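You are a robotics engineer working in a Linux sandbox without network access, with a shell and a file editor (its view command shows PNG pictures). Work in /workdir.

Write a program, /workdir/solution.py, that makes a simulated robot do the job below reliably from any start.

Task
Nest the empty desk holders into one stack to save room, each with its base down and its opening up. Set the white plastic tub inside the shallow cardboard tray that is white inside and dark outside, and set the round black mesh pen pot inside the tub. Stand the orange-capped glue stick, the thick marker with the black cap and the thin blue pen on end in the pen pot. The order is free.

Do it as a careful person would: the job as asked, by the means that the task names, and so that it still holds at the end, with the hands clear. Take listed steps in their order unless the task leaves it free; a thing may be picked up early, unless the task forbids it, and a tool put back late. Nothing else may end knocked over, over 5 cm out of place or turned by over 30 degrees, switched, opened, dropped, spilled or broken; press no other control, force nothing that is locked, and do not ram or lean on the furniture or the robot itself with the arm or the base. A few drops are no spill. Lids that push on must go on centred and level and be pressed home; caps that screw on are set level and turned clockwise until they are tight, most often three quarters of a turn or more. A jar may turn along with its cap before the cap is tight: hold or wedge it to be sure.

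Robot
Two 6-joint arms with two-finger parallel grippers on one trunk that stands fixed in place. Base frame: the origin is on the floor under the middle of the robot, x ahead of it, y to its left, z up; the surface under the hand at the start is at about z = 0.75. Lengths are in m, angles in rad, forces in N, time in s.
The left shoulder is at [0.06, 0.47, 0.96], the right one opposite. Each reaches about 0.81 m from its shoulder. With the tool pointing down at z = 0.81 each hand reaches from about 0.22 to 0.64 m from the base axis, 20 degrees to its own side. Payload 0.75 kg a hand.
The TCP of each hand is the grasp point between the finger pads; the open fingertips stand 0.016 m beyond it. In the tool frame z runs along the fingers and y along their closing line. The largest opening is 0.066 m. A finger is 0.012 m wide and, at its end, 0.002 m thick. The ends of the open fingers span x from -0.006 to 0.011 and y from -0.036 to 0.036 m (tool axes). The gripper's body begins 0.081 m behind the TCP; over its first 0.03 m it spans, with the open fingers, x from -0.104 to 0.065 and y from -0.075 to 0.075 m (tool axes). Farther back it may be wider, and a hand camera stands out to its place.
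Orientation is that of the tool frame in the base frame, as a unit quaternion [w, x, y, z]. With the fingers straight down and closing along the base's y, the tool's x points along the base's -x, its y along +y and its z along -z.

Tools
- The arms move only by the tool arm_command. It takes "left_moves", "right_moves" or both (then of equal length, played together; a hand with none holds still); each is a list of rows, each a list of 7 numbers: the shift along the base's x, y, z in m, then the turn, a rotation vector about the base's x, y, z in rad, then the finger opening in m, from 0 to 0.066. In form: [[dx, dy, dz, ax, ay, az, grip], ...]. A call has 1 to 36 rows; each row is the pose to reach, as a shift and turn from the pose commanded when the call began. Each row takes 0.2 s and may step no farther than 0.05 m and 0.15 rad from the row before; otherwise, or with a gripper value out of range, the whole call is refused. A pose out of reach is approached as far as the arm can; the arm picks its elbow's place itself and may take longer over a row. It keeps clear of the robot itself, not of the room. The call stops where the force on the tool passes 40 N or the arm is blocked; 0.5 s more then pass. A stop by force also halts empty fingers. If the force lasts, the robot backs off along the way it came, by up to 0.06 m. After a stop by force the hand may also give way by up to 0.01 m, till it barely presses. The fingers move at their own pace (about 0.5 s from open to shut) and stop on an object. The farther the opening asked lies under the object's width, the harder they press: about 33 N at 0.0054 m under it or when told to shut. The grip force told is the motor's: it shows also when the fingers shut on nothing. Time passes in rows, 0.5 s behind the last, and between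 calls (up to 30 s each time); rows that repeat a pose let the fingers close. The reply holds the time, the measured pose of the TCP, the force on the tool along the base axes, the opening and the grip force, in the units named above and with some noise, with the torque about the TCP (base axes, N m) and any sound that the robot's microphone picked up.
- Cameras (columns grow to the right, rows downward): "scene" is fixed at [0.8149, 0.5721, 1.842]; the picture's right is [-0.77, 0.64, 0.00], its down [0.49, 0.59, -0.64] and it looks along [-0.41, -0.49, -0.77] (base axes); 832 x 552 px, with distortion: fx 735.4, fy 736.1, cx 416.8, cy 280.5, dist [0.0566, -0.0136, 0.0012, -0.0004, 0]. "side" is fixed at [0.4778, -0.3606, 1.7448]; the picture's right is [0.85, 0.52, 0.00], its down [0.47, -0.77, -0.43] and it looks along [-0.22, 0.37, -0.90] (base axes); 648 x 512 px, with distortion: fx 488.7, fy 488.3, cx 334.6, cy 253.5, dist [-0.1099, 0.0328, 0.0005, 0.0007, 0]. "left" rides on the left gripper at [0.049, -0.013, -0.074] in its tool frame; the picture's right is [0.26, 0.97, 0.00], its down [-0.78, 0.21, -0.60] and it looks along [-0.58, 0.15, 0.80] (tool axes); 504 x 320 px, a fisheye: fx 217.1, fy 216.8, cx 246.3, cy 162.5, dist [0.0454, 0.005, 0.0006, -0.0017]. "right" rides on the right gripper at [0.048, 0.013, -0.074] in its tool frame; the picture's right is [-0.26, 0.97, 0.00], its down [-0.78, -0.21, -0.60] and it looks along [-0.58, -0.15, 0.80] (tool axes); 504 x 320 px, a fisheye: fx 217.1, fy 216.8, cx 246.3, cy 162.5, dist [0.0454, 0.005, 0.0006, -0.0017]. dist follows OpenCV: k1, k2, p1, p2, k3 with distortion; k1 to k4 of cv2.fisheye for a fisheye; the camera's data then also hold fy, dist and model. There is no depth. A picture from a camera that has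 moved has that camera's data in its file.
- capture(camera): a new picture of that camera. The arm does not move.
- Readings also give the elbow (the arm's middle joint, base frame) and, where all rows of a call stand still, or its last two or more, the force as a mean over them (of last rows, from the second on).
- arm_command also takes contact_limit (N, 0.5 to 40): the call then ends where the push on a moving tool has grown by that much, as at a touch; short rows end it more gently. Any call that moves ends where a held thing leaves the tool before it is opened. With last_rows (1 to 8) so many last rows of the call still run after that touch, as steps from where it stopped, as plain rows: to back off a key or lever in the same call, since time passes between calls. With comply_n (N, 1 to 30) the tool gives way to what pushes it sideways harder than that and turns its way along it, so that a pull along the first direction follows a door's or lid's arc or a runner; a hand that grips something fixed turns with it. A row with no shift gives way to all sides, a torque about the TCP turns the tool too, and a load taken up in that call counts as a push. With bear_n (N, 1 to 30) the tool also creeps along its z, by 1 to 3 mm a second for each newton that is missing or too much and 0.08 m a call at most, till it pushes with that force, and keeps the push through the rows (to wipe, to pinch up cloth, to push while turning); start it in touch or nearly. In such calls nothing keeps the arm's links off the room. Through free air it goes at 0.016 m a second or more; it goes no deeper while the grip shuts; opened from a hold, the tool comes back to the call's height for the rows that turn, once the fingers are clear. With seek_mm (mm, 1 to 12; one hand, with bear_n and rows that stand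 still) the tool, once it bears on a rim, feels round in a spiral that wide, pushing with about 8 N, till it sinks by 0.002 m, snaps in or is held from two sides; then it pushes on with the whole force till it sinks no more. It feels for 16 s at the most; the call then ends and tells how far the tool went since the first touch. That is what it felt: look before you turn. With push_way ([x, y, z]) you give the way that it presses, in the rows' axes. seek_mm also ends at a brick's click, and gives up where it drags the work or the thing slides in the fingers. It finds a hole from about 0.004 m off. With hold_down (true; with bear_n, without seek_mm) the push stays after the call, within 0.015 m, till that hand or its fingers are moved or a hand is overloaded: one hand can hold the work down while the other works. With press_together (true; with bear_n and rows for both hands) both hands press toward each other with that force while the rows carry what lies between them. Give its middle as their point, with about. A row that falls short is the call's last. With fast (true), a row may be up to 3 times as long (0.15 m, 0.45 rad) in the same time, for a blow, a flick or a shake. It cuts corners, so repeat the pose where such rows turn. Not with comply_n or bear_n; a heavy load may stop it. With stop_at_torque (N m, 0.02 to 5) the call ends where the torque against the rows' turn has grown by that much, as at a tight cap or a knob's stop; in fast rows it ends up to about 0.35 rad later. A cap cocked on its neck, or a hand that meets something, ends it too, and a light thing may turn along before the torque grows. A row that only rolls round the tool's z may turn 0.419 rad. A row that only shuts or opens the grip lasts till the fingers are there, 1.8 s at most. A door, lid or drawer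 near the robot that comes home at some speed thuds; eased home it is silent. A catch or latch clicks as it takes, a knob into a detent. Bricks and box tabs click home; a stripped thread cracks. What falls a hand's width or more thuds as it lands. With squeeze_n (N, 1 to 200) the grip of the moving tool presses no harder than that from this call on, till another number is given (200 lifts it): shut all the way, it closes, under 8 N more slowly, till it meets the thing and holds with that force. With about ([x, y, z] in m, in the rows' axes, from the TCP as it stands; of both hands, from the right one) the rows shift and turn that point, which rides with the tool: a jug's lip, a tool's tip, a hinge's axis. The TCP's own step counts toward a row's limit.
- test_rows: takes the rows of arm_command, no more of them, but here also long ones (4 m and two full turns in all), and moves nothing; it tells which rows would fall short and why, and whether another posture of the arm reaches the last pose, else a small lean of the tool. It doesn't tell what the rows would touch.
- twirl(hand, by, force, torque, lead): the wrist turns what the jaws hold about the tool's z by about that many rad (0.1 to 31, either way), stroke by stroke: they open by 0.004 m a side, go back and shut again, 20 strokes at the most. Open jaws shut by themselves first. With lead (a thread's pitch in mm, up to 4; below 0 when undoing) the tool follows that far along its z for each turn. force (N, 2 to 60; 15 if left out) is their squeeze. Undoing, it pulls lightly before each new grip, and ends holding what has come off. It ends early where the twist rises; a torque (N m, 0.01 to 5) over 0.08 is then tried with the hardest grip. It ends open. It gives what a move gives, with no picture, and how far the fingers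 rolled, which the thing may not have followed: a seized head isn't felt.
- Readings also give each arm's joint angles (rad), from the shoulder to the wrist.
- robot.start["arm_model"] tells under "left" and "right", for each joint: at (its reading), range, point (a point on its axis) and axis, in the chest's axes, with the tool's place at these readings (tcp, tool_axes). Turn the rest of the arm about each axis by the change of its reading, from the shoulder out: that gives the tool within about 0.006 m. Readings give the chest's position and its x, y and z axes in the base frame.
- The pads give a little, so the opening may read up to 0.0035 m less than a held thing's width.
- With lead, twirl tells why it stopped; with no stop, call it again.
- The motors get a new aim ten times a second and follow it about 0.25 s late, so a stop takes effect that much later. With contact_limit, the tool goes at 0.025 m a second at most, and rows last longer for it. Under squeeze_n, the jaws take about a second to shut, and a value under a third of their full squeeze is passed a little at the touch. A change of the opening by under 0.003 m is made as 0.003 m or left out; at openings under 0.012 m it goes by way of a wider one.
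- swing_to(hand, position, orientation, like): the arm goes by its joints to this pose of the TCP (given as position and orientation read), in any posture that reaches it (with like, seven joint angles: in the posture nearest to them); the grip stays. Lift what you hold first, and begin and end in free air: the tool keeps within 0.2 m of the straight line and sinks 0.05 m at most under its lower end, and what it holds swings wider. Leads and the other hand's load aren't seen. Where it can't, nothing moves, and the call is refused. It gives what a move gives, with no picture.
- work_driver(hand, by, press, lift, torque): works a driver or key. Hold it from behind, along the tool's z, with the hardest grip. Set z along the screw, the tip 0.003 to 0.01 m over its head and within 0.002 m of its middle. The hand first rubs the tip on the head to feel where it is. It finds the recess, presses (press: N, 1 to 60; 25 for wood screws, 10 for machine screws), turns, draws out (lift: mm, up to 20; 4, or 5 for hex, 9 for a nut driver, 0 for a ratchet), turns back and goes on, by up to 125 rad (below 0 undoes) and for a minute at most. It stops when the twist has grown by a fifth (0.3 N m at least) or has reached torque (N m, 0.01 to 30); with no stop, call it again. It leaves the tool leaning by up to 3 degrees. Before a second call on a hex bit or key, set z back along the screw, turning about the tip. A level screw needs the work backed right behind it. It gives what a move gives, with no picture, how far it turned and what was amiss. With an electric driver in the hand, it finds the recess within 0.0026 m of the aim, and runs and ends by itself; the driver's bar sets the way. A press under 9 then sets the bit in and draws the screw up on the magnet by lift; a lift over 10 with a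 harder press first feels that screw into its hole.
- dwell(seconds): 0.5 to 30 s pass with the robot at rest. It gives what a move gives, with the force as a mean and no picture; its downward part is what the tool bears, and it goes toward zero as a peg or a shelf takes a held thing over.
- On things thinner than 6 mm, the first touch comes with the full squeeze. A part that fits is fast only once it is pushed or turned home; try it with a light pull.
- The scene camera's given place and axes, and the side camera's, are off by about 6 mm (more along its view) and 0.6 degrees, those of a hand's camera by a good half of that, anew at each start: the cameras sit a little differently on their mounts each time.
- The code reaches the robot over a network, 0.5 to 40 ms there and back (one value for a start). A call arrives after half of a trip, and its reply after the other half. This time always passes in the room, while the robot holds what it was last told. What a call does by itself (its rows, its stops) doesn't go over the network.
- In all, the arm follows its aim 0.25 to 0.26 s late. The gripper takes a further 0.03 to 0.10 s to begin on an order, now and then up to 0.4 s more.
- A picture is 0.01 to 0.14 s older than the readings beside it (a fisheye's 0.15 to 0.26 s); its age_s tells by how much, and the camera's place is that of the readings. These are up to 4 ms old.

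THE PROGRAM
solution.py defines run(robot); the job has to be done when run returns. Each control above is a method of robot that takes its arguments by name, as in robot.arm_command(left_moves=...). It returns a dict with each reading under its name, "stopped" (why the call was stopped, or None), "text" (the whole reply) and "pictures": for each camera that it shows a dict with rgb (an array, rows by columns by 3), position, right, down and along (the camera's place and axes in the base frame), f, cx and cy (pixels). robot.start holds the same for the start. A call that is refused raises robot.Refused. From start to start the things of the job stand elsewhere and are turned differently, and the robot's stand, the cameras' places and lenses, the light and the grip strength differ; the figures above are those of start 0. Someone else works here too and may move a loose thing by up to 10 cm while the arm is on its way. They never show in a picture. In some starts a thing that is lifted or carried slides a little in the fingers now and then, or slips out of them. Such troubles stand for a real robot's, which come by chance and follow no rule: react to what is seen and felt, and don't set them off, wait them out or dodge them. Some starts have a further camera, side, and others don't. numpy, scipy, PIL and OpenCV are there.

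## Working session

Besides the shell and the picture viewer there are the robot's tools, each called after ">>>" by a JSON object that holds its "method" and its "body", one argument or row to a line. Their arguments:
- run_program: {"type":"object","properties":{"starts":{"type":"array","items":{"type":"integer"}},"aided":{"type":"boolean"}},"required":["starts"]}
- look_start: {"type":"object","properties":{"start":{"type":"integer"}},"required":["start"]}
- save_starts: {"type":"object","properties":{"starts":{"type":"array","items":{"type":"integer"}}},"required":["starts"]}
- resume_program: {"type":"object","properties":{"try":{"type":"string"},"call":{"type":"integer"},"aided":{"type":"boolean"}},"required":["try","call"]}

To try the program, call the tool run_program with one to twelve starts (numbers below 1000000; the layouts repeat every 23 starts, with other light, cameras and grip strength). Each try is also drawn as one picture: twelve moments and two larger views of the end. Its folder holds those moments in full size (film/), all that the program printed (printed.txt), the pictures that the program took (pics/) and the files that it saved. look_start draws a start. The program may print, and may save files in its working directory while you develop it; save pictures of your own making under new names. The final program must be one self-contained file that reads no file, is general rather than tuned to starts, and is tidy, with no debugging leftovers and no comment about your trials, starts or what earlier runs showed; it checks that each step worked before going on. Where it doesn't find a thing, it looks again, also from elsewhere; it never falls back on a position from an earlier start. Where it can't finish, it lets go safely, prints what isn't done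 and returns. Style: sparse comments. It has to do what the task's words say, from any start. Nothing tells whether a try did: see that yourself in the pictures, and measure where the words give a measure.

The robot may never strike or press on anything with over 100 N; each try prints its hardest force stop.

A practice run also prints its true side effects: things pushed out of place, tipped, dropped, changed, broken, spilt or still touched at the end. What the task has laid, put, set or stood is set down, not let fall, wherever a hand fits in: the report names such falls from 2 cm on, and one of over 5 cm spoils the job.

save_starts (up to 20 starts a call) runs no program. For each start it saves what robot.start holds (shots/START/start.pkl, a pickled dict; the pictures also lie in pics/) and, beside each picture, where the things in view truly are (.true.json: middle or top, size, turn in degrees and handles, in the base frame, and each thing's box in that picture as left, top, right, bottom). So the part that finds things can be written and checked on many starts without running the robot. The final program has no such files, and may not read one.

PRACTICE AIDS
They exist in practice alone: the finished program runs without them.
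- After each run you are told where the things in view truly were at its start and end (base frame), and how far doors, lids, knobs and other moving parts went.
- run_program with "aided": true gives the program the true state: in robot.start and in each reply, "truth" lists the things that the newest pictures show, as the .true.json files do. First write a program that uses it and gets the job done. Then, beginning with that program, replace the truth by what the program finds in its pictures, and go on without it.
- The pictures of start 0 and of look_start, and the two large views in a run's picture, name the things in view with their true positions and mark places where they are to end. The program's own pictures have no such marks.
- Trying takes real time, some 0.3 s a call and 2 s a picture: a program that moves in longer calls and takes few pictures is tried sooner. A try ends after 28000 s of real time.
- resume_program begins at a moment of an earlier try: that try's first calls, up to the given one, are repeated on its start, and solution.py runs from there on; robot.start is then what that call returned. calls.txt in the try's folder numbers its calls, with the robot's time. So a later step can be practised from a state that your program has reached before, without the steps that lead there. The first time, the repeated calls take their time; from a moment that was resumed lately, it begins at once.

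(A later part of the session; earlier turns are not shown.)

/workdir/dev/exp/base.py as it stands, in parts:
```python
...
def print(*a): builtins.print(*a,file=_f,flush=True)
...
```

>>> {"method": "run_program", "body": {
  "starts": [186,187,188,189,190,191,192,193,194,195,196,197]
}}

```text
start 186: the program ran to its end; ended at 530 s after 253 calls; force stops 0; side effects: none; picture: runs/030_start186/film.png
truly, at the start (base frame, m): white tub middle [0.406, -0.205, 0.8], turned 9.0 degrees; cardboard tray top [0.47, 0.054, 0.751], turned -83.0 degrees; pen pot middle [0.272, 0.239, 0.799], turned -36.0 degrees; white tub top [0.406, -0.205, 0.753], turned 9.0 degrees; glue stick middle [0.496, 0.313, 0.798], turned 89.0 degrees; pen pot top [0.272, 0.239, 0.754], turned -36.0 degrees; marker pen middle [0.534, 0.25, 0.759], turned -154.0 degrees; pen middle [0.403, 0.365, 0.755], turned 27.0 degrees; cardboard tray middle [0.461, 0.055, 0.773], turned -83.0 degrees; rubber stamp middle [0.458, 0.455, 0.789], turned -93.0 degrees; slip pad middle [0.589, 0.369, 0.754], turned -78.0 degrees; loose job slip middle [0.266, 0.506, 0.751], its own corners [[0.225, 0.555, 0.75], [0.234, 0.451, 0.75], [0.307, 0.457, 0.75], [0.299, 0.561, 0.75]], 100% lying open; ink pad middle [0.416, 0.56, 0.757], turned -81.0 degrees; ink pad lid middle [0.489, 0.571, 0.755], turned to 178.0 degrees (shut 0.0, open 178.0); loose order slip middle [0.576, 0.527, 0.75], its own corners [[0.532, 0.574, 0.75], [0.546, 0.47, 0.75], [0.62, 0.48, 0.75], [0.606, 0.584, 0.75]], 100% lying open
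truly, at the end (base frame, m): white tub middle [0.426, 0.025, 0.802], turned 6.0 degrees; cardboard tray top [0.47, 0.054, 0.751], turned -83.0 degrees; pen pot middle [0.385, 0.02, 0.804], turned 12.0 degrees; white tub top [0.426, 0.025, 0.754], turned 6.0 degrees; glue stick middle [0.394, 0.016, 0.807], turned 74.0 degrees; pen pot top [0.385, 0.02, 0.759], turned 12.0 degrees; marker pen middle [0.368, 0.018, 0.826], turned -72.0 degrees; pen middle [0.365, 0.03, 0.826], turned 24.0 degrees; loose job slip middle [0.266, 0.506, 0.751], its own corners [[0.225, 0.555, 0.75], [0.234, 0.451, 0.75], [0.307, 0.457, 0.75], [0.299, 0.561, 0.75]], 100% lying open; ink pad middle [0.416, 0.56, 0.757], turned -81.0 degrees; rubber stamp middle [0.458, 0.455, 0.789], turned -93.0 degrees; ink pad lid middle [0.489, 0.571, 0.755], turned to 178.0 degrees (shut 0.0, open 178.0); paper scrap middle [0.486, -0.416, 0.752], turned 167.0 degrees; paper scrap middle [0.507, -0.429, 0.751], turned -124.0 degrees; paper scrap middle [0.509, -0.406, 0.753], turned -164.0 degrees; paper scrap middle [0.5, -0.368, 0.752], turned -174.0 degrees
truly, parts that move: ink pad lid turns from 0 (shut) to 178 (open) degrees: 178 at the start, 178 to 178 on the way, 178 at the end; stapler arm turns from 0 (shut) to 5 (open) degrees: -0 at the start, -0 to -0 on the way, -0 at the end; staple carrier turns from 0 (shut) to 10 (open) degrees: -0 at the start, -0 to -0 on the way, -0 at the end; punch lever turns from 0 (shut) to 17 (open) degrees: -0 at the start, -0 to -0 on the way, -0 at the end; punch pins slides from 0 (shut) to 9 (open) mm: -0 at the start, -0 to -0 on the way, -0 at the end

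start 187: the program ran to its end; ended at 641 s after 303 calls; force stops 0; side effects: none; picture: runs/030_start187/film.png
truly, at the start (base frame, m): white tub middle [0.357, -0.268, 0.8], turned 176.0 degrees; cardboard tray top [0.459, -0.001, 0.751], turned -90.0 degrees; pen pot middle [0.272, 0.334, 0.799], turned -174.0 degrees; white tub top [0.357, -0.268, 0.753], turned 176.0 degrees; glue stick middle [0.559, 0.173, 0.798], turned 4.0 degrees; pen pot top [0.272, 0.334, 0.754], turned -174.0 degrees; marker pen middle [0.524, 0.274, 0.759], turned 76.0 degrees; pen middle [0.404, 0.325, 0.755], turned -140.0 degrees; cardboard tray middle [0.451, 0.002, 0.773], turned -90.0 degrees; rubber stamp middle [0.497, 0.399, 0.789], turned -100.0 degrees; loose job slip middle [0.313, 0.451, 0.751], its own corners [[0.278, 0.505, 0.75], [0.274, 0.4, 0.75], [0.347, 0.397, 0.75], [0.352, 0.502, 0.75]], 100% lying open; slip pad middle [0.617, 0.298, 0.754], turned -85.0 degrees; ink pad middle [0.468, 0.508, 0.757], turned -88.0 degrees; ink pad lid middle [0.542, 0.51, 0.755], turned to 178.0 degrees (shut 0.0, open 178.0); loose order slip middle [0.623, 0.434, 0.75], its own corners [[0.585, 0.486, 0.75], [0.586, 0.381, 0.75], [0.66, 0.382, 0.75], [0.659, 0.487, 0.75]], 100% lying open
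truly, at the end (base frame, m): white tub middle [0.432, 0.008, 0.802], turned 180.0 degrees; cardboard tray top [0.459, -0.001, 0.751], turned -90.0 degrees; pen pot middle [0.394, 0.012, 0.804], turned -142.0 degrees; white tub top [0.432, 0.008, 0.754], turned 180.0 degrees; glue stick middle [0.392, 0.017, 0.807], turned -30.0 degrees; pen pot top [0.394, 0.012, 0.759], turned -142.0 degrees; marker pen middle [0.399, -0.01, 0.826], turned -111.0 degrees; pen middle [0.383, -0.014, 0.828], turned -63.0 degrees; loose job slip middle [0.313, 0.451, 0.751], its own corners [[0.278, 0.505, 0.75], [0.274, 0.4, 0.75], [0.347, 0.397, 0.75], [0.352, 0.502, 0.75]], 100% lying open; paper scrap middle [0.417, -0.491, 0.752], turned 160.0 degrees; paper scrap middle [0.437, -0.506, 0.751], turned -131.0 degrees; paper scrap middle [0.441, -0.484, 0.753], turned -171.0 degrees; paper scrap middle [0.438, -0.445, 0.752], turned 178.0 degrees; ink pad middle [0.468, 0.508, 0.757], turned -88.0 degrees; rubber stamp middle [0.497, 0.399, 0.789], turned -100.0 degrees; ink pad lid middle [0.542, 0.51, 0.755], turned to 178.0 degrees (shut 0.0, open 178.0)
truly, parts that move: ink pad lid turns from 0 (shut) to 178 (open) degrees: 178 at the start, 178 to 178 on the way, 178 at the end; stapler arm turns from 0 (shut) to 5 (open) degrees: -0 at the start, -0 to -0 on the way, -0 at the end; punch lever turns from 0 (shut) to 17 (open) degrees: -0 at the start, -0 to -0 on the way, -0 at the end; staple carrier turns from 0 (shut) to 10 (open) degrees: -0 at the start, -0 to -0 on the way, -0 at the end; staple magazine slides from 0 (shut) to 60 (open) mm: 0 at the start, 0 to 0 on the way, 0 at the end; punch pins slides from 0 (shut) to 9 (open) mm: -0 at the start, -0 to -0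 on the way, -0 at the end

start 188: the program ran to its end; ended at 637 s after 303 calls; force stops 0; side effects: none; picture: runs/030_start188/film.png
truly, at the start (base frame, m): white tub middle [0.501, -0.282, 0.8], turned -176.0 degrees; cardboard tray top [0.439, -0.006, 0.751], turned -93.0 degrees; pen pot middle [0.251, 0.3, 0.799], turned -60.0 degrees; white tub top [0.501, -0.282, 0.753], turned -176.0 degrees; glue stick middle [0.392, 0.234, 0.798], turned -90.0 degrees; pen pot top [0.251, 0.3, 0.754], turned -60.0 degrees; marker pen middle [0.586, 0.169, 0.759], turned 163.0 degrees; pen middle [0.422, 0.359, 0.755], turned 78.0 degrees; paper scrap middle [0.391, -0.507, 0.751], turned -133.0 degrees; stapler arm middle [0.554, -0.593, 0.79], turned to -0.0 degrees (shut 0.0, open 5.0); paper scrap middle [0.373, -0.491, 0.752], turned 157.0 degrees; paper scrap middle [0.397, -0.485, 0.753], turned -174.0 degrees; staple carrier middle [0.554, -0.594, 0.778], turned to -0.0 degrees (shut 0.0, open 10.0); stapler middle [0.554, -0.594, 0.758], turned 176.0 degrees; paper scrap middle [0.396, -0.446, 0.752], turned 176.0 degrees; second printed page middle [0.229, -0.878, 0.751], its own corners [[0.35, -0.709, 0.75], [0.134, -0.692, 0.75], [0.108, -1.047, 0.754], [0.323, -1.064, 0.752]], 100% lying open
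truly, at the end (base frame, m): white tub middle [0.432, -0.001, 0.802], turned 179.0 degrees; cardboard tray top [0.439, -0.006, 0.751], turned -93.0 degrees; pen pot middle [0.397, 0.002, 0.804], turned -32.0 degrees; white tub top [0.432, -0.001, 0.754], turned 179.0 degrees; glue stick middle [0.408, -0.003, 0.807], turned -117.0 degrees; pen pot top [0.397, 0.002, 0.759], turned -32.0 degrees; marker pen middle [0.412, 0.017, 0.825], turned -16.0 degrees; pen middle [0.395, 0.011, 0.818], turned 58.0 degrees; paper scrap middle [0.373, -0.491, 0.752], turned 157.0 degrees; loose job slip middle [0.315, 0.455, 0.751], its own corners [[0.282, 0.511, 0.75], [0.273, 0.406, 0.75], [0.347, 0.4, 0.75], [0.356, 0.504, 0.75]], 100% lying open; paper scrap middle [0.391, -0.507, 0.751], turned -133.0 degrees; paper scrap middle [0.397, -0.485, 0.753], turned -174.0 degrees; paper scrap middle [0.396, -0.446, 0.752], turned 176.0 degrees; ink pad middle [0.472, 0.501, 0.757], turned -91.0 degrees; rubber stamp middle [0.496, 0.391, 0.789], turned -103.0 degrees; stapler arm middle [0.554, -0.593, 0.79], turned to -0.0 degrees (shut 0.0, open 5.0)
truly, parts that move: stapler arm turns from 0 (shut) to 5 (open) degrees: -0 at the start, -0 to -0 on the way, -0 at the end; staple carrier turns from 0 (shut) to 10 (open) degrees: -0 at the start, -0 to -0 on the way, -0 at the end; ink pad lid turns from 0 (shut) to 178 (open) degrees: 178 at the start, 178 to 178 on the way, 178 at the end; staple magazine slides from 0 (shut) to 60 (open) mm: 0 at the start, 0 to 0 on the way, 0 at the end; punch lever turns from 0 (shut) to 17 (open) degrees: -0 at the start, -0 to -0 on the way, -0 at the end; punch pins slides from 0 (shut) to 9 (open) mm: -0 at the start, -0 to -0 on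 the way, -0 at the end
Setback: the blue pen slipped out of the fingers.
Setback: the blue pen slipped out of the fingers.

start 189: the program ran to its end; ended at 527 s after 256 calls; force stops 0; side effects: none; picture: runs/030_start189/film.png
truly, at the start (base frame, m): white tub middle [0.486, -0.205, 0.8], turned -174.0 degrees; cardboard tray top [0.496, -0.003, 0.751], turned -84.0 degrees; pen pot middle [0.223, 0.237, 0.799], turned -62.0 degrees; white tub top [0.486, -0.205, 0.753], turned -174.0 degrees; glue stick middle [0.339, 0.153, 0.798], turned -70.0 degrees; pen pot top [0.223, 0.237, 0.754], turned -62.0 degrees; marker pen middle [0.609, 0.216, 0.759], turned -170.0 degrees; pen middle [0.353, 0.278, 0.755], turned 116.0 degrees; rubber stamp middle [0.49, 0.398, 0.789], turned -94.0 degrees; cardboard tray middle [0.487, -0.002, 0.773], turned -84.0 degrees; ink pad middle [0.449, 0.503, 0.757], turned -82.0 degrees; ink pad lid middle [0.522, 0.514, 0.755], turned to 178.0 degrees (shut 0.0, open 178.0); loose job slip middle [0.297, 0.464, 0.751], its own corners [[0.257, 0.514, 0.75], [0.264, 0.409, 0.75], [0.337, 0.414, 0.75], [0.33, 0.519, 0.75]], 100% lying open; slip pad middle [0.62, 0.311, 0.754], turned -79.0 degrees; loose order slip middle [0.607, 0.48, 0.75], its own corners [[0.564, 0.528, 0.75], [0.576, 0.424, 0.75], [0.65, 0.433, 0.75], [0.637, 0.537, 0.75]], 100% lying open
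truly, at the end (base frame, m): white tub middle [0.451, 0.002, 0.802], turned -174.0 degrees; cardboard tray top [0.496, -0.003, 0.751], turned -84.0 degrees; pen pot middle [0.414, -0.015, 0.804], turned -27.0 degrees; white tub top [0.451, 0.002, 0.754], turned -174.0 degrees; glue stick middle [0.427, -0.03, 0.807], turned -89.0 degrees; pen pot top [0.414, -0.015, 0.759], turned -27.0 degrees; marker pen middle [0.41, -0.006, 0.826], turned -96.0 degrees; pen middle [0.412, -0.041, 0.827], turned 147.0 degrees; loose job slip middle [0.297, 0.464, 0.751], its own corners [[0.257, 0.514, 0.75], [0.264, 0.409, 0.75], [0.337, 0.414, 0.75], [0.33, 0.519, 0.75]], 100% lying open; ink pad middle [0.449, 0.503, 0.757], turned -82.0 degrees; rubber stamp middle [0.49, 0.398, 0.789], turned -94.0 degrees; paper scrap middle [0.504, -0.461, 0.752], turned 166.0 degrees; ink pad lid middle [0.522, 0.514, 0.755], turned to 178.0 degrees (shut 0.0, open 178.0); paper scrap middle [0.525, -0.475, 0.751], turned -124.0 degrees; paper scrap middle [0.527, -0.452, 0.753], turned -165.0 degrees; paper scrap middle [0.519, -0.413, 0.752], turned -175.0 degrees
truly, parts that move: ink pad lid turns from 0 (shut) to 178 (open) degrees: 178 at the start, 178 to 178 on the way, 178 at the end; staple magazine slides from 0 (shut) to 60 (open) mm: 0 at the start, 0 to 0 on the way, 0 at the end; stapler arm turns from 0 (shut) to 5 (open) degrees: -0 at the start, -0 to -0 on the way, -0 at the end; staple carrier turns from 0 (shut) to 10 (open) degrees: -0 at the start, -0 to -0 on the way, -0 at the end; punch lever turns from 0 (shut) to 17 (open) degrees: -0 at the start, -0 to -0 on the way, -0 at the end; punch pins slides from 0 (shut) to 9 (open) mm: -0 at the start, -0 to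 -0 on the way, -0 at the end

start 190: the program ran to its end; ended at 750 s after 343 calls; force stops 0; side effects: none; picture: runs/030_start190/film.png
truly, at the start (base frame, m): white tub middle [0.462, -0.169, 0.8], turned -177.0 degrees; cardboard tray top [0.48, 0.033, 0.751], turned -87.0 degrees; pen pot middle [0.281, 0.237, 0.799], turned -124.0 degrees; white tub top [0.462, -0.169, 0.753], turned -177.0 degrees; glue stick middle [0.515, 0.273, 0.798], turned 84.0 degrees; pen pot top [0.281, 0.237, 0.754], turned -124.0 degrees; marker pen middle [0.53, 0.214, 0.759], turned 21.0 degrees; pen middle [0.392, 0.377, 0.755], turned -5.0 degrees; rubber stamp middle [0.493, 0.434, 0.789], turned -97.0 degrees; loose job slip middle [0.304, 0.488, 0.751], its own corners [[0.266, 0.539, 0.75], [0.268, 0.434, 0.75], [0.342, 0.436, 0.75], [0.34, 0.541, 0.75]], 100% lying open; ink pad middle [0.456, 0.541, 0.757], turned -85.0 degrees; ink pad lid middle [0.53, 0.548, 0.755], turned to 178.0 degrees (shut 0.0, open 178.0); slip pad middle [0.618, 0.341, 0.754], turned -82.0 degrees; cardboard tray middle [0.472, 0.035, 0.773], turned -87.0 degrees; loose order slip middle [0.615, 0.49, 0.75], its own corners [[0.574, 0.54, 0.75], [0.582, 0.435, 0.75], [0.655, 0.441, 0.75], [0.648, 0.545, 0.75]], 100% lying open
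truly, at the end (base frame, m): white tub middle [0.434, 0.008, 0.802], turned -177.0 degrees; cardboard tray top [0.48, 0.034, 0.751], turned -87.0 degrees; pen pot middle [0.399, 0.007, 0.804], turned -104.0 degrees; white tub top [0.434, 0.008, 0.754], turned -177.0 degrees; glue stick middle [0.401, -0.01, 0.807], turned 23.0 degrees; pen pot top [0.399, 0.007, 0.759], turned -104.0 degrees; marker pen middle [0.383, 0.0, 0.825], turned 55.0 degrees; pen middle [0.399, 0.016, 0.818], turned -27.0 degrees; loose job slip middle [0.304, 0.488, 0.751], its own corners [[0.266, 0.539, 0.75], [0.268, 0.434, 0.75], [0.342, 0.436, 0.75], [0.34, 0.541, 0.75]], 100% lying open; ink pad middle [0.456, 0.541, 0.757], turned -85.0 degrees; rubber stamp middle [0.493, 0.434, 0.789], turned -97.0 degrees; paper scrap middle [0.469, -0.446, 0.752], turned 163.0 degrees; paper scrap middle [0.489, -0.46, 0.751], turned -127.0 degrees; paper scrap middle [0.492, -0.437, 0.753], turned -168.0 degrees; paper scrap middle [0.486, -0.399, 0.752], turned -178.0 degrees; ink pad lid middle [0.53, 0.548, 0.755], turned to 178.0 degrees (shut 0.0, open 178.0)
truly, parts that move: ink pad lid turns from 0 (shut) to 178 (open) degrees: 178 at the start, 178 to 178 on the way, 178 at the end; staple magazine slides from 0 (shut) to 60 (open) mm: 0 at the start, 0 to 0 on the way, 0 at the end; stapler arm turns from 0 (shut) to 5 (open) degrees: -0 at the start, -0 to -0 on the way, -0 at the end; punch lever turns from 0 (shut) to 17 (open) degrees: -0 at the start, -0 to -0 on the way, -0 at the end; punch pins slides from 0 (shut) to 9 (open) mm: -0 at the start, -0 to -0 on the way, -0 at the end
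Setback: the blue pen slipped out of the fingers.

start 191: the program ran to its end; ended at 516 s after 250 calls; force stops 0; side effects: none; picture: runs/030_start191/film.png
truly, at the start (base frame, m): white tub middle [0.392, -0.231, 0.8], turned 179.0 degrees; cardboard tray top [0.426, -0.031, 0.751], turned -91.0 degrees; pen pot middle [0.356, 0.249, 0.799], turned -8.0 degrees; white tub top [0.392, -0.231, 0.753], turned 179.0 degrees; glue stick middle [0.485, 0.279, 0.798], turned -54.0 degrees; pen pot top [0.356, 0.249, 0.754], turned -8.0 degrees; marker pen middle [0.574, 0.131, 0.759], turned -7.0 degrees; pen middle [0.432, 0.259, 0.755], turned -91.0 degrees; cardboard tray middle [0.418, -0.028, 0.773], turned -91.0 degrees; rubber stamp middle [0.469, 0.368, 0.789], turned -101.0 degrees; loose job slip middle [0.285, 0.422, 0.751], its own corners [[0.251, 0.476, 0.75], [0.245, 0.371, 0.75], [0.319, 0.367, 0.75], [0.325, 0.472, 0.75]], 100% lying open; slip pad middle [0.587, 0.266, 0.754], turned -86.0 degrees; ink pad middle [0.441, 0.477, 0.757], turned -89.0 degrees; loose order slip middle [0.595, 0.4, 0.75], its own corners [[0.558, 0.453, 0.75], [0.558, 0.348, 0.75], [0.631, 0.348, 0.75], [0.632, 0.453, 0.75]], 100% lying open; ink pad lid middle [0.515, 0.479, 0.755], turned to 178.0 degrees (shut 0.0, open 178.0); paper scrap middle [0.399, -0.476, 0.752], turned 178.0 degrees
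truly, at the end (base frame, m): white tub middle [0.398, -0.025, 0.802], turned 179.0 degrees; cardboard tray top [0.426, -0.03, 0.751], turned -91.0 degrees; pen pot middle [0.358, -0.027, 0.804], turned -46.0 degrees; white tub top [0.398, -0.025, 0.754], turned 179.0 degrees; glue stick middle [0.364, -0.04, 0.807], turned -86.0 degrees; pen pot top [0.358, -0.027, 0.759], turned -46.0 degrees; marker pen middle [0.345, -0.042, 0.824], turned 103.0 degrees; pen middle [0.348, -0.023, 0.817], turned -151.0 degrees; paper scrap middle [0.378, -0.521, 0.752], turned 159.0 degrees; paper scrap middle [0.402, -0.515, 0.753], turned -172.0 degrees; paper scrap middle [0.397, -0.537, 0.751], turned -131.0 degrees; paper scrap middle [0.399, -0.476, 0.752], turned 178.0 degrees; loose job slip middle [0.285, 0.422, 0.751], its own corners [[0.251, 0.476, 0.75], [0.245, 0.371, 0.75], [0.319, 0.367, 0.75], [0.325, 0.472, 0.75]], 100% lying open; ink pad middle [0.441, 0.477, 0.757], turned -89.0 degrees; rubber stamp middle [0.469, 0.368, 0.789], turned -101.0 degrees; ink pad lid middle [0.515, 0.479, 0.755], turned to 178.0 degrees (shut 0.0, open 178.0)
truly, parts that move: ink pad lid turns from 0 (shut) to 178 (open) degrees: 178 at the start, 178 to 178 on the way, 178 at the end; stapler arm turns from 0 (shut) to 5 (open) degrees: -0 at the start, -0 to -0 on the way, -0 at the end; punch lever turns from 0 (shut) to 17 (open) degrees: -0 at the start, -0 to -0 on the way, -0 at the end; punch pins slides from 0 (shut) to 9 (open) mm: -0 at the start, -0 to -0 on the way, -0 at the end

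start 192: the program ran to its end; ended at 598 s after 286 calls; force stops 0; side effects: none; picture: runs/030_start192/film.png
truly, at the start (base frame, m): white tub middle [0.388, -0.231, 0.8], turned 178.0 degrees; cardboard tray top [0.425, -0.032, 0.751], turned -92.0 degrees; pen pot middle [0.305, 0.272, 0.799], turned -58.0 degrees; white tub top [0.388, -0.231, 0.753], turned 178.0 degrees; glue stick middle [0.52, 0.259, 0.798], turned 81.0 degrees; pen pot top [0.305, 0.272, 0.754], turned -58.0 degrees; marker pen middle [0.52, 0.146, 0.759], turned 19.0 degrees; pen middle [0.424, 0.321, 0.755], turned 94.0 degrees; cardboard tray middle [0.417, -0.029, 0.773], turned -92.0 degrees; rubber stamp middle [0.475, 0.366, 0.789], turned -102.0 degrees; slip pad middle [0.591, 0.262, 0.754], turned -87.0 degrees; loose job slip middle [0.293, 0.462, 0.751], its own corners [[0.26, 0.517, 0.75], [0.253, 0.413, 0.75], [0.327, 0.407, 0.75], [0.334, 0.512, 0.75]], 100% lying open; ink pad middle [0.449, 0.476, 0.757], turned -90.0 degrees; ink pad lid middle [0.523, 0.476, 0.755], turned to 178.0 degrees (shut 0.0, open 178.0); loose order slip middle [0.603, 0.436, 0.75], its own corners [[0.567, 0.489, 0.75], [0.565, 0.384, 0.75], [0.639, 0.382, 0.75], [0.641, 0.487, 0.75]], 100% lying open; paper scrap middle [0.392, -0.437, 0.752], turned 177.0 degrees
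truly, at the end (base frame, m): white tub middle [0.397, -0.027, 0.802], turned 179.0 degrees; cardboard tray top [0.425, -0.032, 0.751], turned -92.0 degrees; pen pot middle [0.357, -0.031, 0.804], turned -101.0 degrees; white tub top [0.397, -0.027, 0.754], turned 179.0 degrees; glue stick middle [0.364, -0.038, 0.807], turned 36.0 degrees; pen pot top [0.357, -0.031, 0.759], turned -101.0 degrees; marker pen middle [0.352, -0.013, 0.826], turned -131.0 degrees; pen middle [0.33, -0.037, 0.829], turned 15.0 degrees; loose job slip middle [0.293, 0.462, 0.751], its own corners [[0.26, 0.517, 0.75], [0.253, 0.413, 0.75], [0.327, 0.407, 0.75], [0.334, 0.512, 0.75]], 100% lying open; paper scrap middle [0.37, -0.482, 0.752], turned 158.0 degrees; paper scrap middle [0.389, -0.499, 0.751], turned -132.0 degrees; paper scrap middle [0.394, -0.476, 0.753], turned -173.0 degrees; paper scrap middle [0.392, -0.437, 0.752], turned 177.0 degrees; ink pad middle [0.449, 0.476, 0.757], turned -90.0 degrees; rubber stamp middle [0.475, 0.366, 0.789], turned -102.0 degrees; stapler arm middle [0.553, -0.581, 0.79], turned to -0.0 degrees (shut 0.0, open 5.0)
truly, parts that move: ink pad lid turns from 0 (shut) to 178 (open) degrees: 178 at the start, 178 to 178 on the way, 178 at the end; stapler arm turns from 0 (shut) to 5 (open) degrees: -0 at the start, -0 to -0 on the way, -0 at the end; staple carrier turns from 0 (shut) to 10 (open) degrees: -0 at the start, -0 to -0 on the way, -0 at the end; staple magazine slides from 0 (shut) to 60 (open) mm: 0 at the start, 0 to 0 on the way, 0 at the end; punch lever turns from 0 (shut) to 17 (open) degrees: -0 at the start, -0 to -0 on the way, -0 at the end; punch pins slides from 0 (shut) to 9 (open) mm: -0 at the start, -0 to -0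 on the way, -0 at the end

start 193: the program ran to its end; ended at 553 s after 262 calls; force stops 0; side effects: none; picture: runs/030_start193/film.png
truly, at the start (base frame, m): white tub middle [0.42, -0.197, 0.8], turned 178.0 degrees; cardboard tray top [0.456, 0.002, 0.751], turned -92.0 degrees; pen pot middle [0.243, 0.333, 0.799], turned 82.0 degrees; white tub top [0.42, -0.197, 0.753], turned 178.0 degrees; glue stick middle [0.361, 0.303, 0.798], turned -109.0 degrees; pen pot top [0.243, 0.333, 0.754], turned 82.0 degrees; marker pen middle [0.593, 0.188, 0.759], turned -22.0 degrees; pen middle [0.441, 0.276, 0.755], turned 104.0 degrees; cardboard tray middle [0.448, 0.005, 0.773], turned -92.0 degrees; rubber stamp middle [0.503, 0.401, 0.789], turned -102.0 degrees; loose job slip middle [0.322, 0.504, 0.751], its own corners [[0.288, 0.559, 0.75], [0.281, 0.454, 0.75], [0.355, 0.449, 0.75], [0.362, 0.554, 0.75]], 100% lying open; ink pad middle [0.477, 0.511, 0.757], turned -90.0 degrees; slip pad middle [0.621, 0.297, 0.754], turned -87.0 degrees; ink pad lid middle [0.551, 0.511, 0.755], turned to 178.0 degrees (shut 0.0, open 178.0); loose order slip middle [0.631, 0.48, 0.75], its own corners [[0.595, 0.533, 0.75], [0.593, 0.428, 0.75], [0.667, 0.427, 0.75], [0.669, 0.532, 0.75]], 100% lying open; paper scrap middle [0.426, -0.395, 0.752], turned 177.0 degrees
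truly, at the end (base frame, m): white tub middle [0.432, 0.006, 0.802], turned 179.0 degrees; cardboard tray top [0.456, 0.003, 0.751], turned -92.0 degrees; pen pot middle [0.392, 0.016, 0.804], turned 155.0 degrees; white tub top [0.432, 0.006, 0.754], turned 179.0 degrees; glue stick middle [0.394, 0.008, 0.807], turned -127.0 degrees; marker pen middle [0.392, 0.037, 0.826], turned -105.0 degrees; pen middle [0.378, 0.022, 0.829], turned 61.0 degrees; loose job slip middle [0.322, 0.504, 0.751], its own corners [[0.288, 0.559, 0.75], [0.281, 0.454, 0.75], [0.355, 0.449, 0.75], [0.362, 0.554, 0.75]], 100% lying open; paper scrap middle [0.404, -0.44, 0.752], turned 158.0 degrees; paper scrap middle [0.423, -0.456, 0.751], turned -132.0 degrees; paper scrap middle [0.428, -0.433, 0.753], turned -173.0 degrees; ink pad middle [0.477, 0.511, 0.757], turned -90.0 degrees; paper scrap middle [0.426, -0.395, 0.752], turned 177.0 degrees; rubber stamp middle [0.503, 0.401, 0.789], turned -102.0 degrees; stapler arm middle [0.588, -0.537, 0.79], turned to -0.0 degrees (shut 0.0, open 5.0); ink pad lid middle [0.551, 0.511, 0.755], turned to 178.0 degrees (shut 0.0, open 178.0)
truly, parts that move: ink pad lid turns from 0 (shut) to 178 (open) degrees: 178 at the start, 178 to 178 on the way, 178 at the end; stapler arm turns from 0 (shut) to 5 (open) degrees: -0 at the start, -0 to -0 on the way, -0 at the end; staple carrier turns from 0 (shut) to 10 (open) degrees: -0 at the start, -0 to -0 on the way, -0 at the end; staple magazine slides from 0 (shut) to 60 (open) mm: 0 at the start, 0 to 0 on the way, 0 at the end; punch lever turns from 0 (shut) to 17 (open) degrees: -0 at the start, -0 to -0 on the way, -0 at the end; punch pins slides from 0 (shut) to 9 (open) mm: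 -0 at the start, -0 to -0 on the way, -0 at the end

start 194: the program ran to its end; ended at 610 s after 285 calls; force stops 0; side effects: none; picture: runs/030_start194/film.png
truly, at the start (base frame, m): white tub middle [0.409, -0.273, 0.8], turned 172.0 degrees; cardboard tray top [0.421, 0.007, 0.751], turned 89.0 degrees; pen pot middle [0.311, 0.297, 0.799], turned -100.0 degrees; white tub top [0.409, -0.273, 0.753], turned 172.0 degrees; glue stick middle [0.388, 0.257, 0.798], turned 73.0 degrees; pen pot top [0.311, 0.297, 0.754], turned -100.0 degrees; marker pen middle [0.479, 0.18, 0.759], turned 177.0 degrees; pen middle [0.51, 0.27, 0.755], turned -63.0 degrees; rubber stamp middle [0.483, 0.385, 0.789], turned -101.0 degrees; cardboard tray middle [0.43, 0.004, 0.773], turned 89.0 degrees; ink pad middle [0.455, 0.494, 0.757], turned -89.0 degrees; ink pad lid middle [0.529, 0.496, 0.755], turned to 178.0 degrees (shut 0.0, open 178.0); loose job slip middle [0.299, 0.44, 0.751], its own corners [[0.265, 0.494, 0.75], [0.26, 0.39, 0.75], [0.334, 0.386, 0.75], [0.339, 0.491, 0.75]], 100% lying open; slip pad middle [0.602, 0.283, 0.754], turned -86.0 degrees; loose order slip middle [0.609, 0.421, 0.75], its own corners [[0.572, 0.473, 0.75], [0.572, 0.369, 0.75], [0.646, 0.369, 0.75], [0.646, 0.474, 0.75]], 100% lying open; paper scrap middle [0.419, -0.457, 0.752], turned 178.0 degrees
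truly, at the end (base frame, m): white tub middle [0.413, 0.006, 0.802], turned 179.0 degrees; cardboard tray top [0.421, 0.007, 0.751], turned 89.0 degrees; pen pot middle [0.377, 0.008, 0.804], turned -75.0 degrees; white tub top [0.413, 0.006, 0.754], turned 179.0 degrees; glue stick middle [0.378, -0.006, 0.807], turned -13.0 degrees; pen pot top [0.377, 0.008, 0.759], turned -75.0 degrees; marker pen middle [0.377, 0.027, 0.826], turned -100.0 degrees; pen middle [0.382, 0.013, 0.817], turned 178.0 degrees; loose job slip middle [0.299, 0.44, 0.751], its own corners [[0.265, 0.494, 0.75], [0.26, 0.39, 0.75], [0.334, 0.386, 0.75], [0.339, 0.491, 0.75]], 100% lying open; paper scrap middle [0.398, -0.502, 0.752], turned 159.0 degrees; paper scrap middle [0.417, -0.518, 0.751], turned -131.0 degrees; paper scrap middle [0.422, -0.495, 0.753], turned -172.0 degrees; paper scrap middle [0.419, -0.457, 0.752], turned 178.0 degrees; ink pad middle [0.455, 0.494, 0.757], turned -89.0 degrees; rubber stamp middle [0.483, 0.385, 0.789], turned -101.0 degrees; ink pad lid middle [0.529, 0.496, 0.755], turned to 178.0 degrees (shut 0.0, open 178.0)
truly, parts that move: ink pad lid turns from 0 (shut) to 178 (open) degrees: 178 at the start, 178 to 178 on the way, 178 at the end; stapler arm turns from 0 (shut) to 5 (open) degrees: -0 at the start, -0 to -0 on the way, -0 at the end; staple carrier turns from 0 (shut) to 10 (open) degrees: -0 at the start, -0 to -0 on the way, -0 at the end; staple magazine slides from 0 (shut) to 60 (open) mm: 0 at the start, 0 to 0 on the way, 0 at the end; punch lever turns from 0 (shut) to 17 (open) degrees: -0 at the start, -0 to -0 on the way, -0 at the end; punch pins slides from 0 (shut) to 9 (open) mm: -0 at the start, -0 to -0 on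 the way, -0 at the end

start 195: the program ran to its end; ended at 621 s after 286 calls; force stops 0; side effects: none; picture: runs/030_start195/film.png
truly, at the start (base frame, m): white tub middle [0.427, -0.348, 0.8], turned -178.0 degrees; cardboard tray top [0.423, -0.097, 0.751], turned -88.0 degrees; pen pot middle [0.214, 0.208, 0.799], turned -90.0 degrees; white tub top [0.427, -0.348, 0.753], turned -178.0 degrees; glue stick middle [0.311, 0.157, 0.798], turned -113.0 degrees; pen pot top [0.214, 0.208, 0.754], turned -90.0 degrees; marker pen middle [0.541, 0.104, 0.759], turned -6.0 degrees; pen middle [0.336, 0.279, 0.755], turned -142.0 degrees; loose job slip middle [0.257, 0.395, 0.751], its own corners [[0.22, 0.447, 0.75], [0.22, 0.342, 0.75], [0.294, 0.342, 0.75], [0.294, 0.447, 0.75]], 100% lying open; paper scrap middle [0.4, -0.542, 0.752], turned 162.0 degrees; ink pad middle [0.411, 0.412, 0.757], turned -86.0 degrees; paper scrap middle [0.418, -0.495, 0.752], turned -179.0 degrees; paper scrap middle [0.424, -0.534, 0.753], turned -169.0 degrees; paper scrap middle [0.42, -0.557, 0.751], turned -128.0 degrees; rubber stamp middle [0.445, 0.304, 0.789], turned -98.0 degrees; ink pad lid middle [0.485, 0.417, 0.755], turned to 178.0 degrees (shut 0.0, open 178.0)
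truly, at the end (base frame, m): white tub middle [0.375, -0.065, 0.802], turned -179.0 degrees; cardboard tray top [0.423, -0.097, 0.751], turned -88.0 degrees; pen pot middle [0.334, -0.068, 0.804], turned -136.0 degrees; white tub top [0.375, -0.065, 0.754], turned -179.0 degrees; glue stick middle [0.342, -0.081, 0.807], turned -155.0 degrees; pen pot top [0.334, -0.068, 0.759], turned -136.0 degrees; marker pen middle [0.331, -0.057, 0.826], turned -104.0 degrees; pen middle [0.307, -0.075, 0.829], turned 161.0 degrees; paper scrap middle [0.4, -0.542, 0.752], turned 162.0 degrees; paper scrap middle [0.418, -0.495, 0.752], turned -179.0 degrees; paper scrap middle [0.424, -0.534, 0.753], turned -169.0 degrees; paper scrap middle [0.42, -0.557, 0.751], turned -128.0 degrees; loose job slip middle [0.257, 0.395, 0.751], its own corners [[0.22, 0.447, 0.75], [0.22, 0.342, 0.75], [0.294, 0.342, 0.75], [0.294, 0.447, 0.75]], 100% lying open; ink pad middle [0.411, 0.412, 0.757], turned -86.0 degrees; ink pad lid middle [0.485, 0.417, 0.755], turned to 178.0 degrees (shut 0.0, open 178.0); rubber stamp middle [0.445, 0.304, 0.789], turned -98.0 degrees
truly, parts that move: ink pad lid turns from 0 (shut) to 178 (open) degrees: 178 at the start, 178 to 178 on the way, 178 at the end; stapler arm turns from 0 (shut) to 5 (open) degrees: -0 at the start, -0 to -0 on the way, -0 at the end; staple magazine slides from 0 (shut) to 60 (open) mm: 0 at the start, 0 to 0 on the way, 0 at the end; staple carrier turns from 0 (shut) to 10 (open) degrees: -0 at the start, -0 to -0 on the way, -0 at the end; punch lever turns from 0 (shut) to 17 (open) degrees: -0 at the start, -0 to -0 on the way, -0 at the end; punch pins slides from 0 (shut) to 9 (open) mm: -0 at the start, -0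 to -0 on the way, -0 at the end

start 196: the program ran to its end; ended at 547 s after 264 calls; force stops 0; side effects: none; picture: runs/030_start196/film.png
truly, at the start (base frame, m): white tub middle [0.397, -0.293, 0.8], turned 178.0 degrees; cardboard tray top [0.436, -0.094, 0.751], turned -92.0 degrees; pen pot middle [0.325, 0.151, 0.799], turned 59.0 degrees; white tub top [0.397, -0.293, 0.753], turned 178.0 degrees; glue stick middle [0.459, 0.078, 0.798], turned -10.0 degrees; pen pot top [0.325, 0.151, 0.754], turned 59.0 degrees; marker pen middle [0.565, 0.076, 0.759], turned -5.0 degrees; pen middle [0.354, 0.304, 0.755], turned -123.0 degrees; cardboard tray middle [0.428, -0.091, 0.773], turned -92.0 degrees; rubber stamp middle [0.488, 0.304, 0.789], turned -102.0 degrees; slip pad middle [0.604, 0.199, 0.754], turned -87.0 degrees; ink pad middle [0.463, 0.414, 0.757], turned -90.0 degrees; loose job slip middle [0.309, 0.444, 0.751], its own corners [[0.277, 0.499, 0.75], [0.268, 0.394, 0.75], [0.342, 0.389, 0.75], [0.35, 0.493, 0.75]], 100% lying open
truly, at the end (base frame, m): white tub middle [0.389, -0.055, 0.802], turned 178.0 degrees; cardboard tray top [0.436, -0.094, 0.751], turned -92.0 degrees; pen pot middle [0.354, -0.06, 0.804], turned 52.0 degrees; white tub top [0.389, -0.055, 0.754], turned 178.0 degrees; glue stick middle [0.361, -0.07, 0.807], turned -27.0 degrees; pen pot top [0.354, -0.06, 0.759], turned 52.0 degrees; marker pen middle [0.356, -0.044, 0.826], turned -113.0 degrees; pen middle [0.326, -0.061, 0.829], turned -4.0 degrees; paper scrap middle [0.38, -0.501, 0.752], turned 157.0 degrees; loose job slip middle [0.309, 0.444, 0.751], its own corners [[0.277, 0.499, 0.75], [0.268, 0.394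, 0.75], [0.342, 0.389, 0.75], [0.35, 0.493, 0.75]], 100% lying open; paper scrap middle [0.399, -0.518, 0.751], turned -133.0 degrees; paper scrap middle [0.404, -0.495, 0.753], turned -173.0 degrees; paper scrap middle [0.402, -0.456, 0.752], turned 176.0 degrees; ink pad middle [0.463, 0.414, 0.757], turned -90.0 degrees; stapler arm middle [0.563, -0.601, 0.79], turned to -0.0 degrees (shut 0.0, open 5.0); staple carrier middle [0.563, -0.602, 0.778], turned to -0.0 degrees (shut 0.0, open 10.0)
truly, parts that move: ink pad lid turns from 0 (shut) to 178 (open) degrees: 178 at the start, 178 to 178 on the way, 178 at the end; stapler arm turns from 0 (shut) to 5 (open) degrees: -0 at the start, -0 to -0 on the way, -0 at the end; staple carrier turns from 0 (shut) to 10 (open) degrees: -0 at the start, -0 to -0 on the way, -0 at the end; staple magazine slides from 0 (shut) to 60 (open) mm: 0 at the start, 0 to 0 on the way, 0 at the end; punch lever turns from 0 (shut) to 17 (open) degrees: -0 at the start, -0 to -0 on the way, -0 at the end; punch pins slides from 0 (shut) to 9 (open) mm: -0 at the start, -0 to -0 on the way, -0 at the end
Setback: the marker isn't where it was.

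start 197: the program ran to its end; ended at 607 s after 274 calls; force stops 0; side effects: none; picture: runs/030_start197/film.png
truly, at the start (base frame, m): white tub middle [0.472, -0.224, 0.8], turned -163.0 degrees; cardboard tray top [0.421, 0.043, 0.751], turned -83.0 degrees; pen pot middle [0.222, 0.354, 0.799], turned -135.0 degrees; white tub top [0.472, -0.224, 0.753], turned -163.0 degrees; glue stick middle [0.253, 0.188, 0.798], turned -126.0 degrees; pen pot top [0.222, 0.354, 0.754], turned -135.0 degrees; marker pen middle [0.453, 0.261, 0.759], turned 118.0 degrees; pen middle [0.402, 0.367, 0.755], turned -178.0 degrees; rubber stamp middle [0.407, 0.444, 0.789], turned -93.0 degrees; slip pad middle [0.539, 0.359, 0.754], turned -78.0 degrees; ink pad middle [0.364, 0.548, 0.757], turned -81.0 degrees; loose job slip middle [0.214, 0.504, 0.751], its own corners [[0.172, 0.553, 0.75], [0.181, 0.448, 0.75], [0.255, 0.455, 0.75], [0.246, 0.559, 0.75]], 100% lying open; ink pad lid middle [0.438, 0.56, 0.755], turned to 178.0 degrees (shut 0.0, open 178.0); cardboard tray middle [0.412, 0.044, 0.773], turned -83.0 degrees; loose order slip middle [0.523, 0.526, 0.75], its own corners [[0.479, 0.573, 0.75], [0.494, 0.469, 0.75], [0.567, 0.48, 0.75], [0.553, 0.584, 0.75]], 100% lying open
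truly, at the end (base frame, m): white tub middle [0.374, 0.042, 0.802], turned -174.0 degrees; cardboard tray top [0.421, 0.043, 0.751], turned -83.0 degrees; pen pot middle [0.379, 0.039, 0.804], turned -102.0 degrees; white tub top [0.374, 0.042, 0.754], turned -174.0 degrees; glue stick middle [0.386, 0.044, 0.807], turned -59.0 degrees; pen pot top [0.379, 0.039, 0.759], turned -102.0 degrees; marker pen middle [0.369, 0.057, 0.824], turned 42.0 degrees; pen middle [0.373, 0.028, 0.819], turned -4.0 degrees; rubber stamp middle [0.407, 0.444, 0.789], turned -93.0 degrees; ink pad middle [0.364, 0.548, 0.757], turned -81.0 degrees; loose job slip middle [0.214, 0.504, 0.751], its own corners [[0.172, 0.553, 0.75], [0.181, 0.448, 0.75], [0.255, 0.455, 0.75], [0.246, 0.559, 0.75]], 100% lying open; ink pad lid middle [0.438, 0.56, 0.755], turned to 178.0 degrees (shut 0.0, open 178.0); paper scrap middle [0.438, -0.417, 0.752], turned 167.0 degrees; paper scrap middle [0.459, -0.43, 0.751], turned -123.0 degrees; paper scrap middle [0.461, -0.407, 0.753], turned -164.0 degrees; loose order slip middle [0.523, 0.526, 0.75], its own corners [[0.479, 0.573, 0.75], [0.494, 0.469, 0.75], [0.567, 0.48, 0.75], [0.553, 0.584, 0.75]], 100% lying open
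truly, parts that move: ink pad lid turns from 0 (shut) to 178 (open) degrees: 178 at the start, 178 to 178 on the way, 178 at the end; punch lever turns from 0 (shut) to 17 (open) degrees: -0 at the start, -0 to -0 on the way, -0 at the end; stapler arm turns from 0 (shut) to 5 (open) degrees: -0 at the start, -0 to -0 on the way, -0 at the end; punch pins slides from 0 (shut) to 9 (open) mm: -0 at the start, -0 to -0 on the way, -0 at the end; staple carrier turns from 0 (shut) to 10 (open) degrees: -0 at the start, -0 to -0 on the way, -0 at the end
Setback: the blue pen isn't where it was.
```

```bash
cd /workdir && md5sum solution.py dev/final_030.py && wc -l solution.py && python3 -c "import ast;ast.parse(open('solution.py').read());print('ok')" && grep -nE "open\(|pickle|imwrite|\.save\(|truth" solution.py; ls runs | tail -14; ls runs/030_start188; cat runs/030_start188/printed.txt; cat runs/030_start190/printed.txt
```

```text
3c3a34fa7136d09d73d50449f5eafb90  solution.py
3c3a34fa7136d09d73d50449f5eafb90  dev/final_030.py
1535 solution.py
ok
029_start175
029_start176
030_start186
030_start187
030_start188
030_start189
030_start190
030_start191
030_start192
030_start193
030_start194
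030_start195
030_start196
030_start197
calls.txt
film
film.png
pics
printed.txt
solution.py
Setback: the blue pen slipped out of the fingers.
Setback: the blue pen slipped out of the fingers.
Setback: the blue pen slipped out of the fingers.
```

View /workdir/runs/030_start188/film.png

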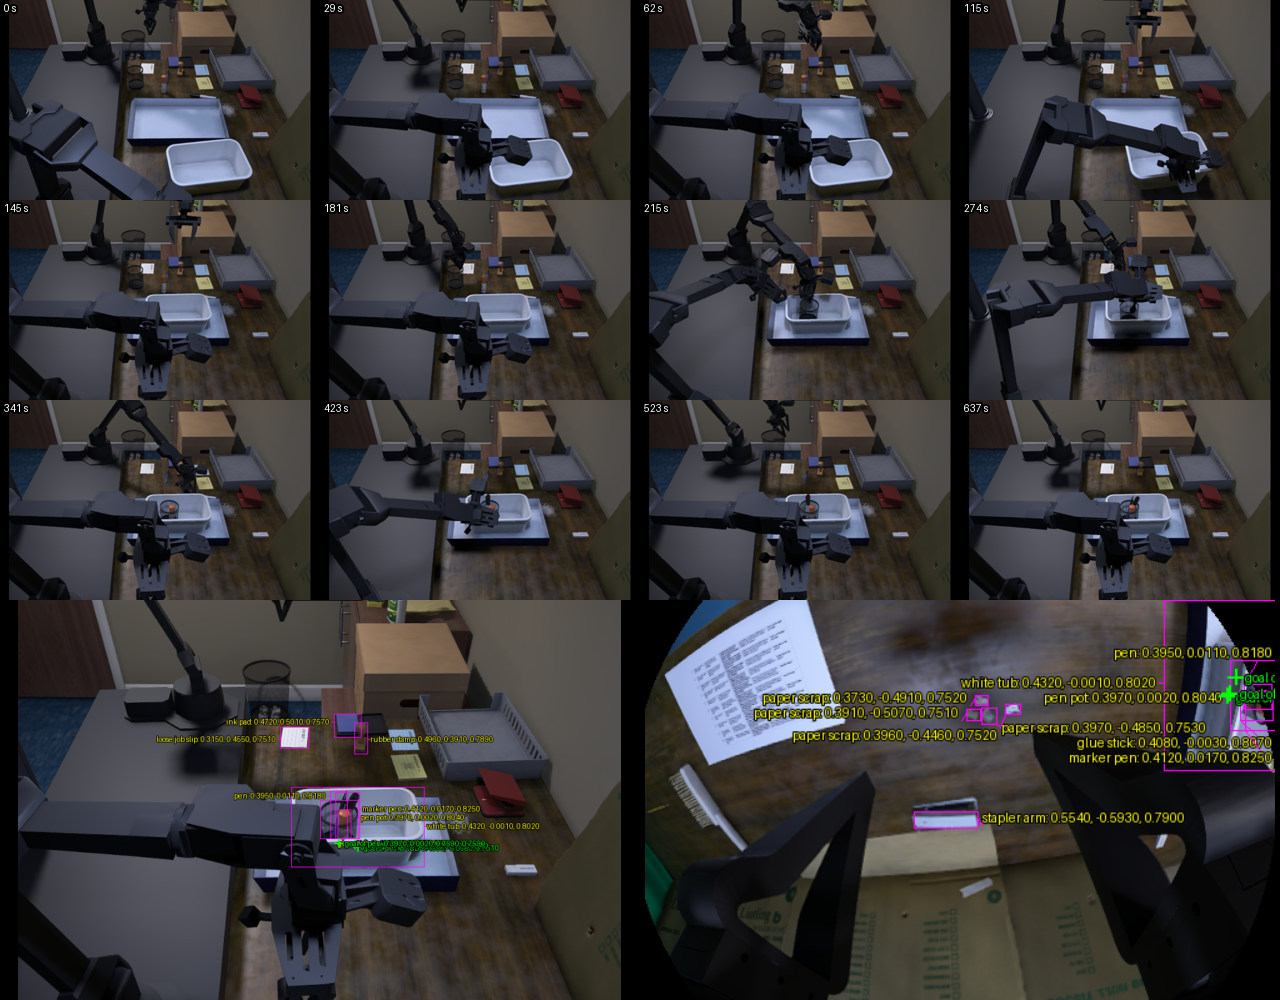

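View /workdir/runs/030_start190/film.png

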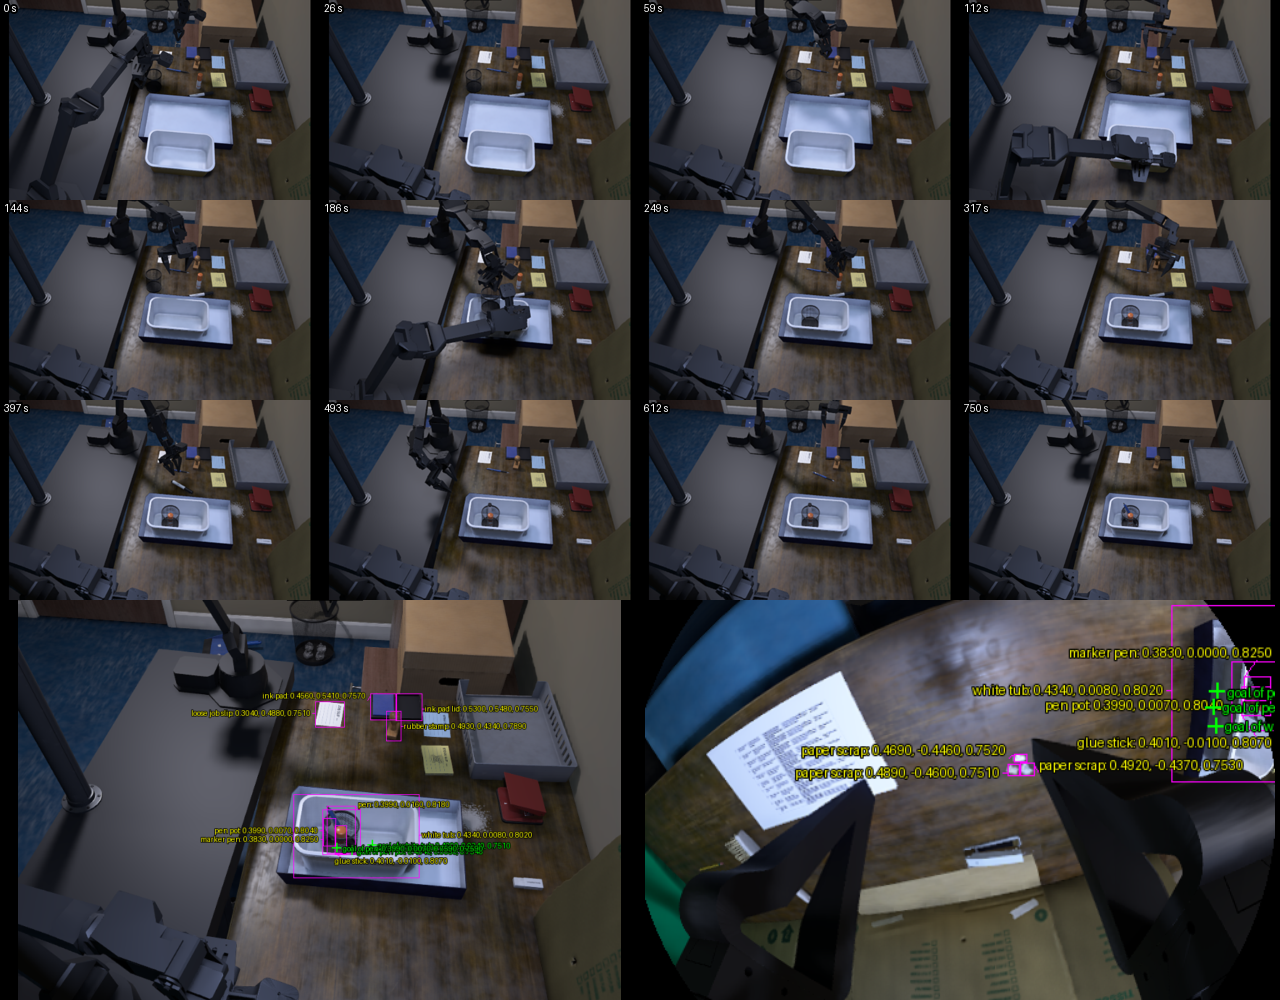

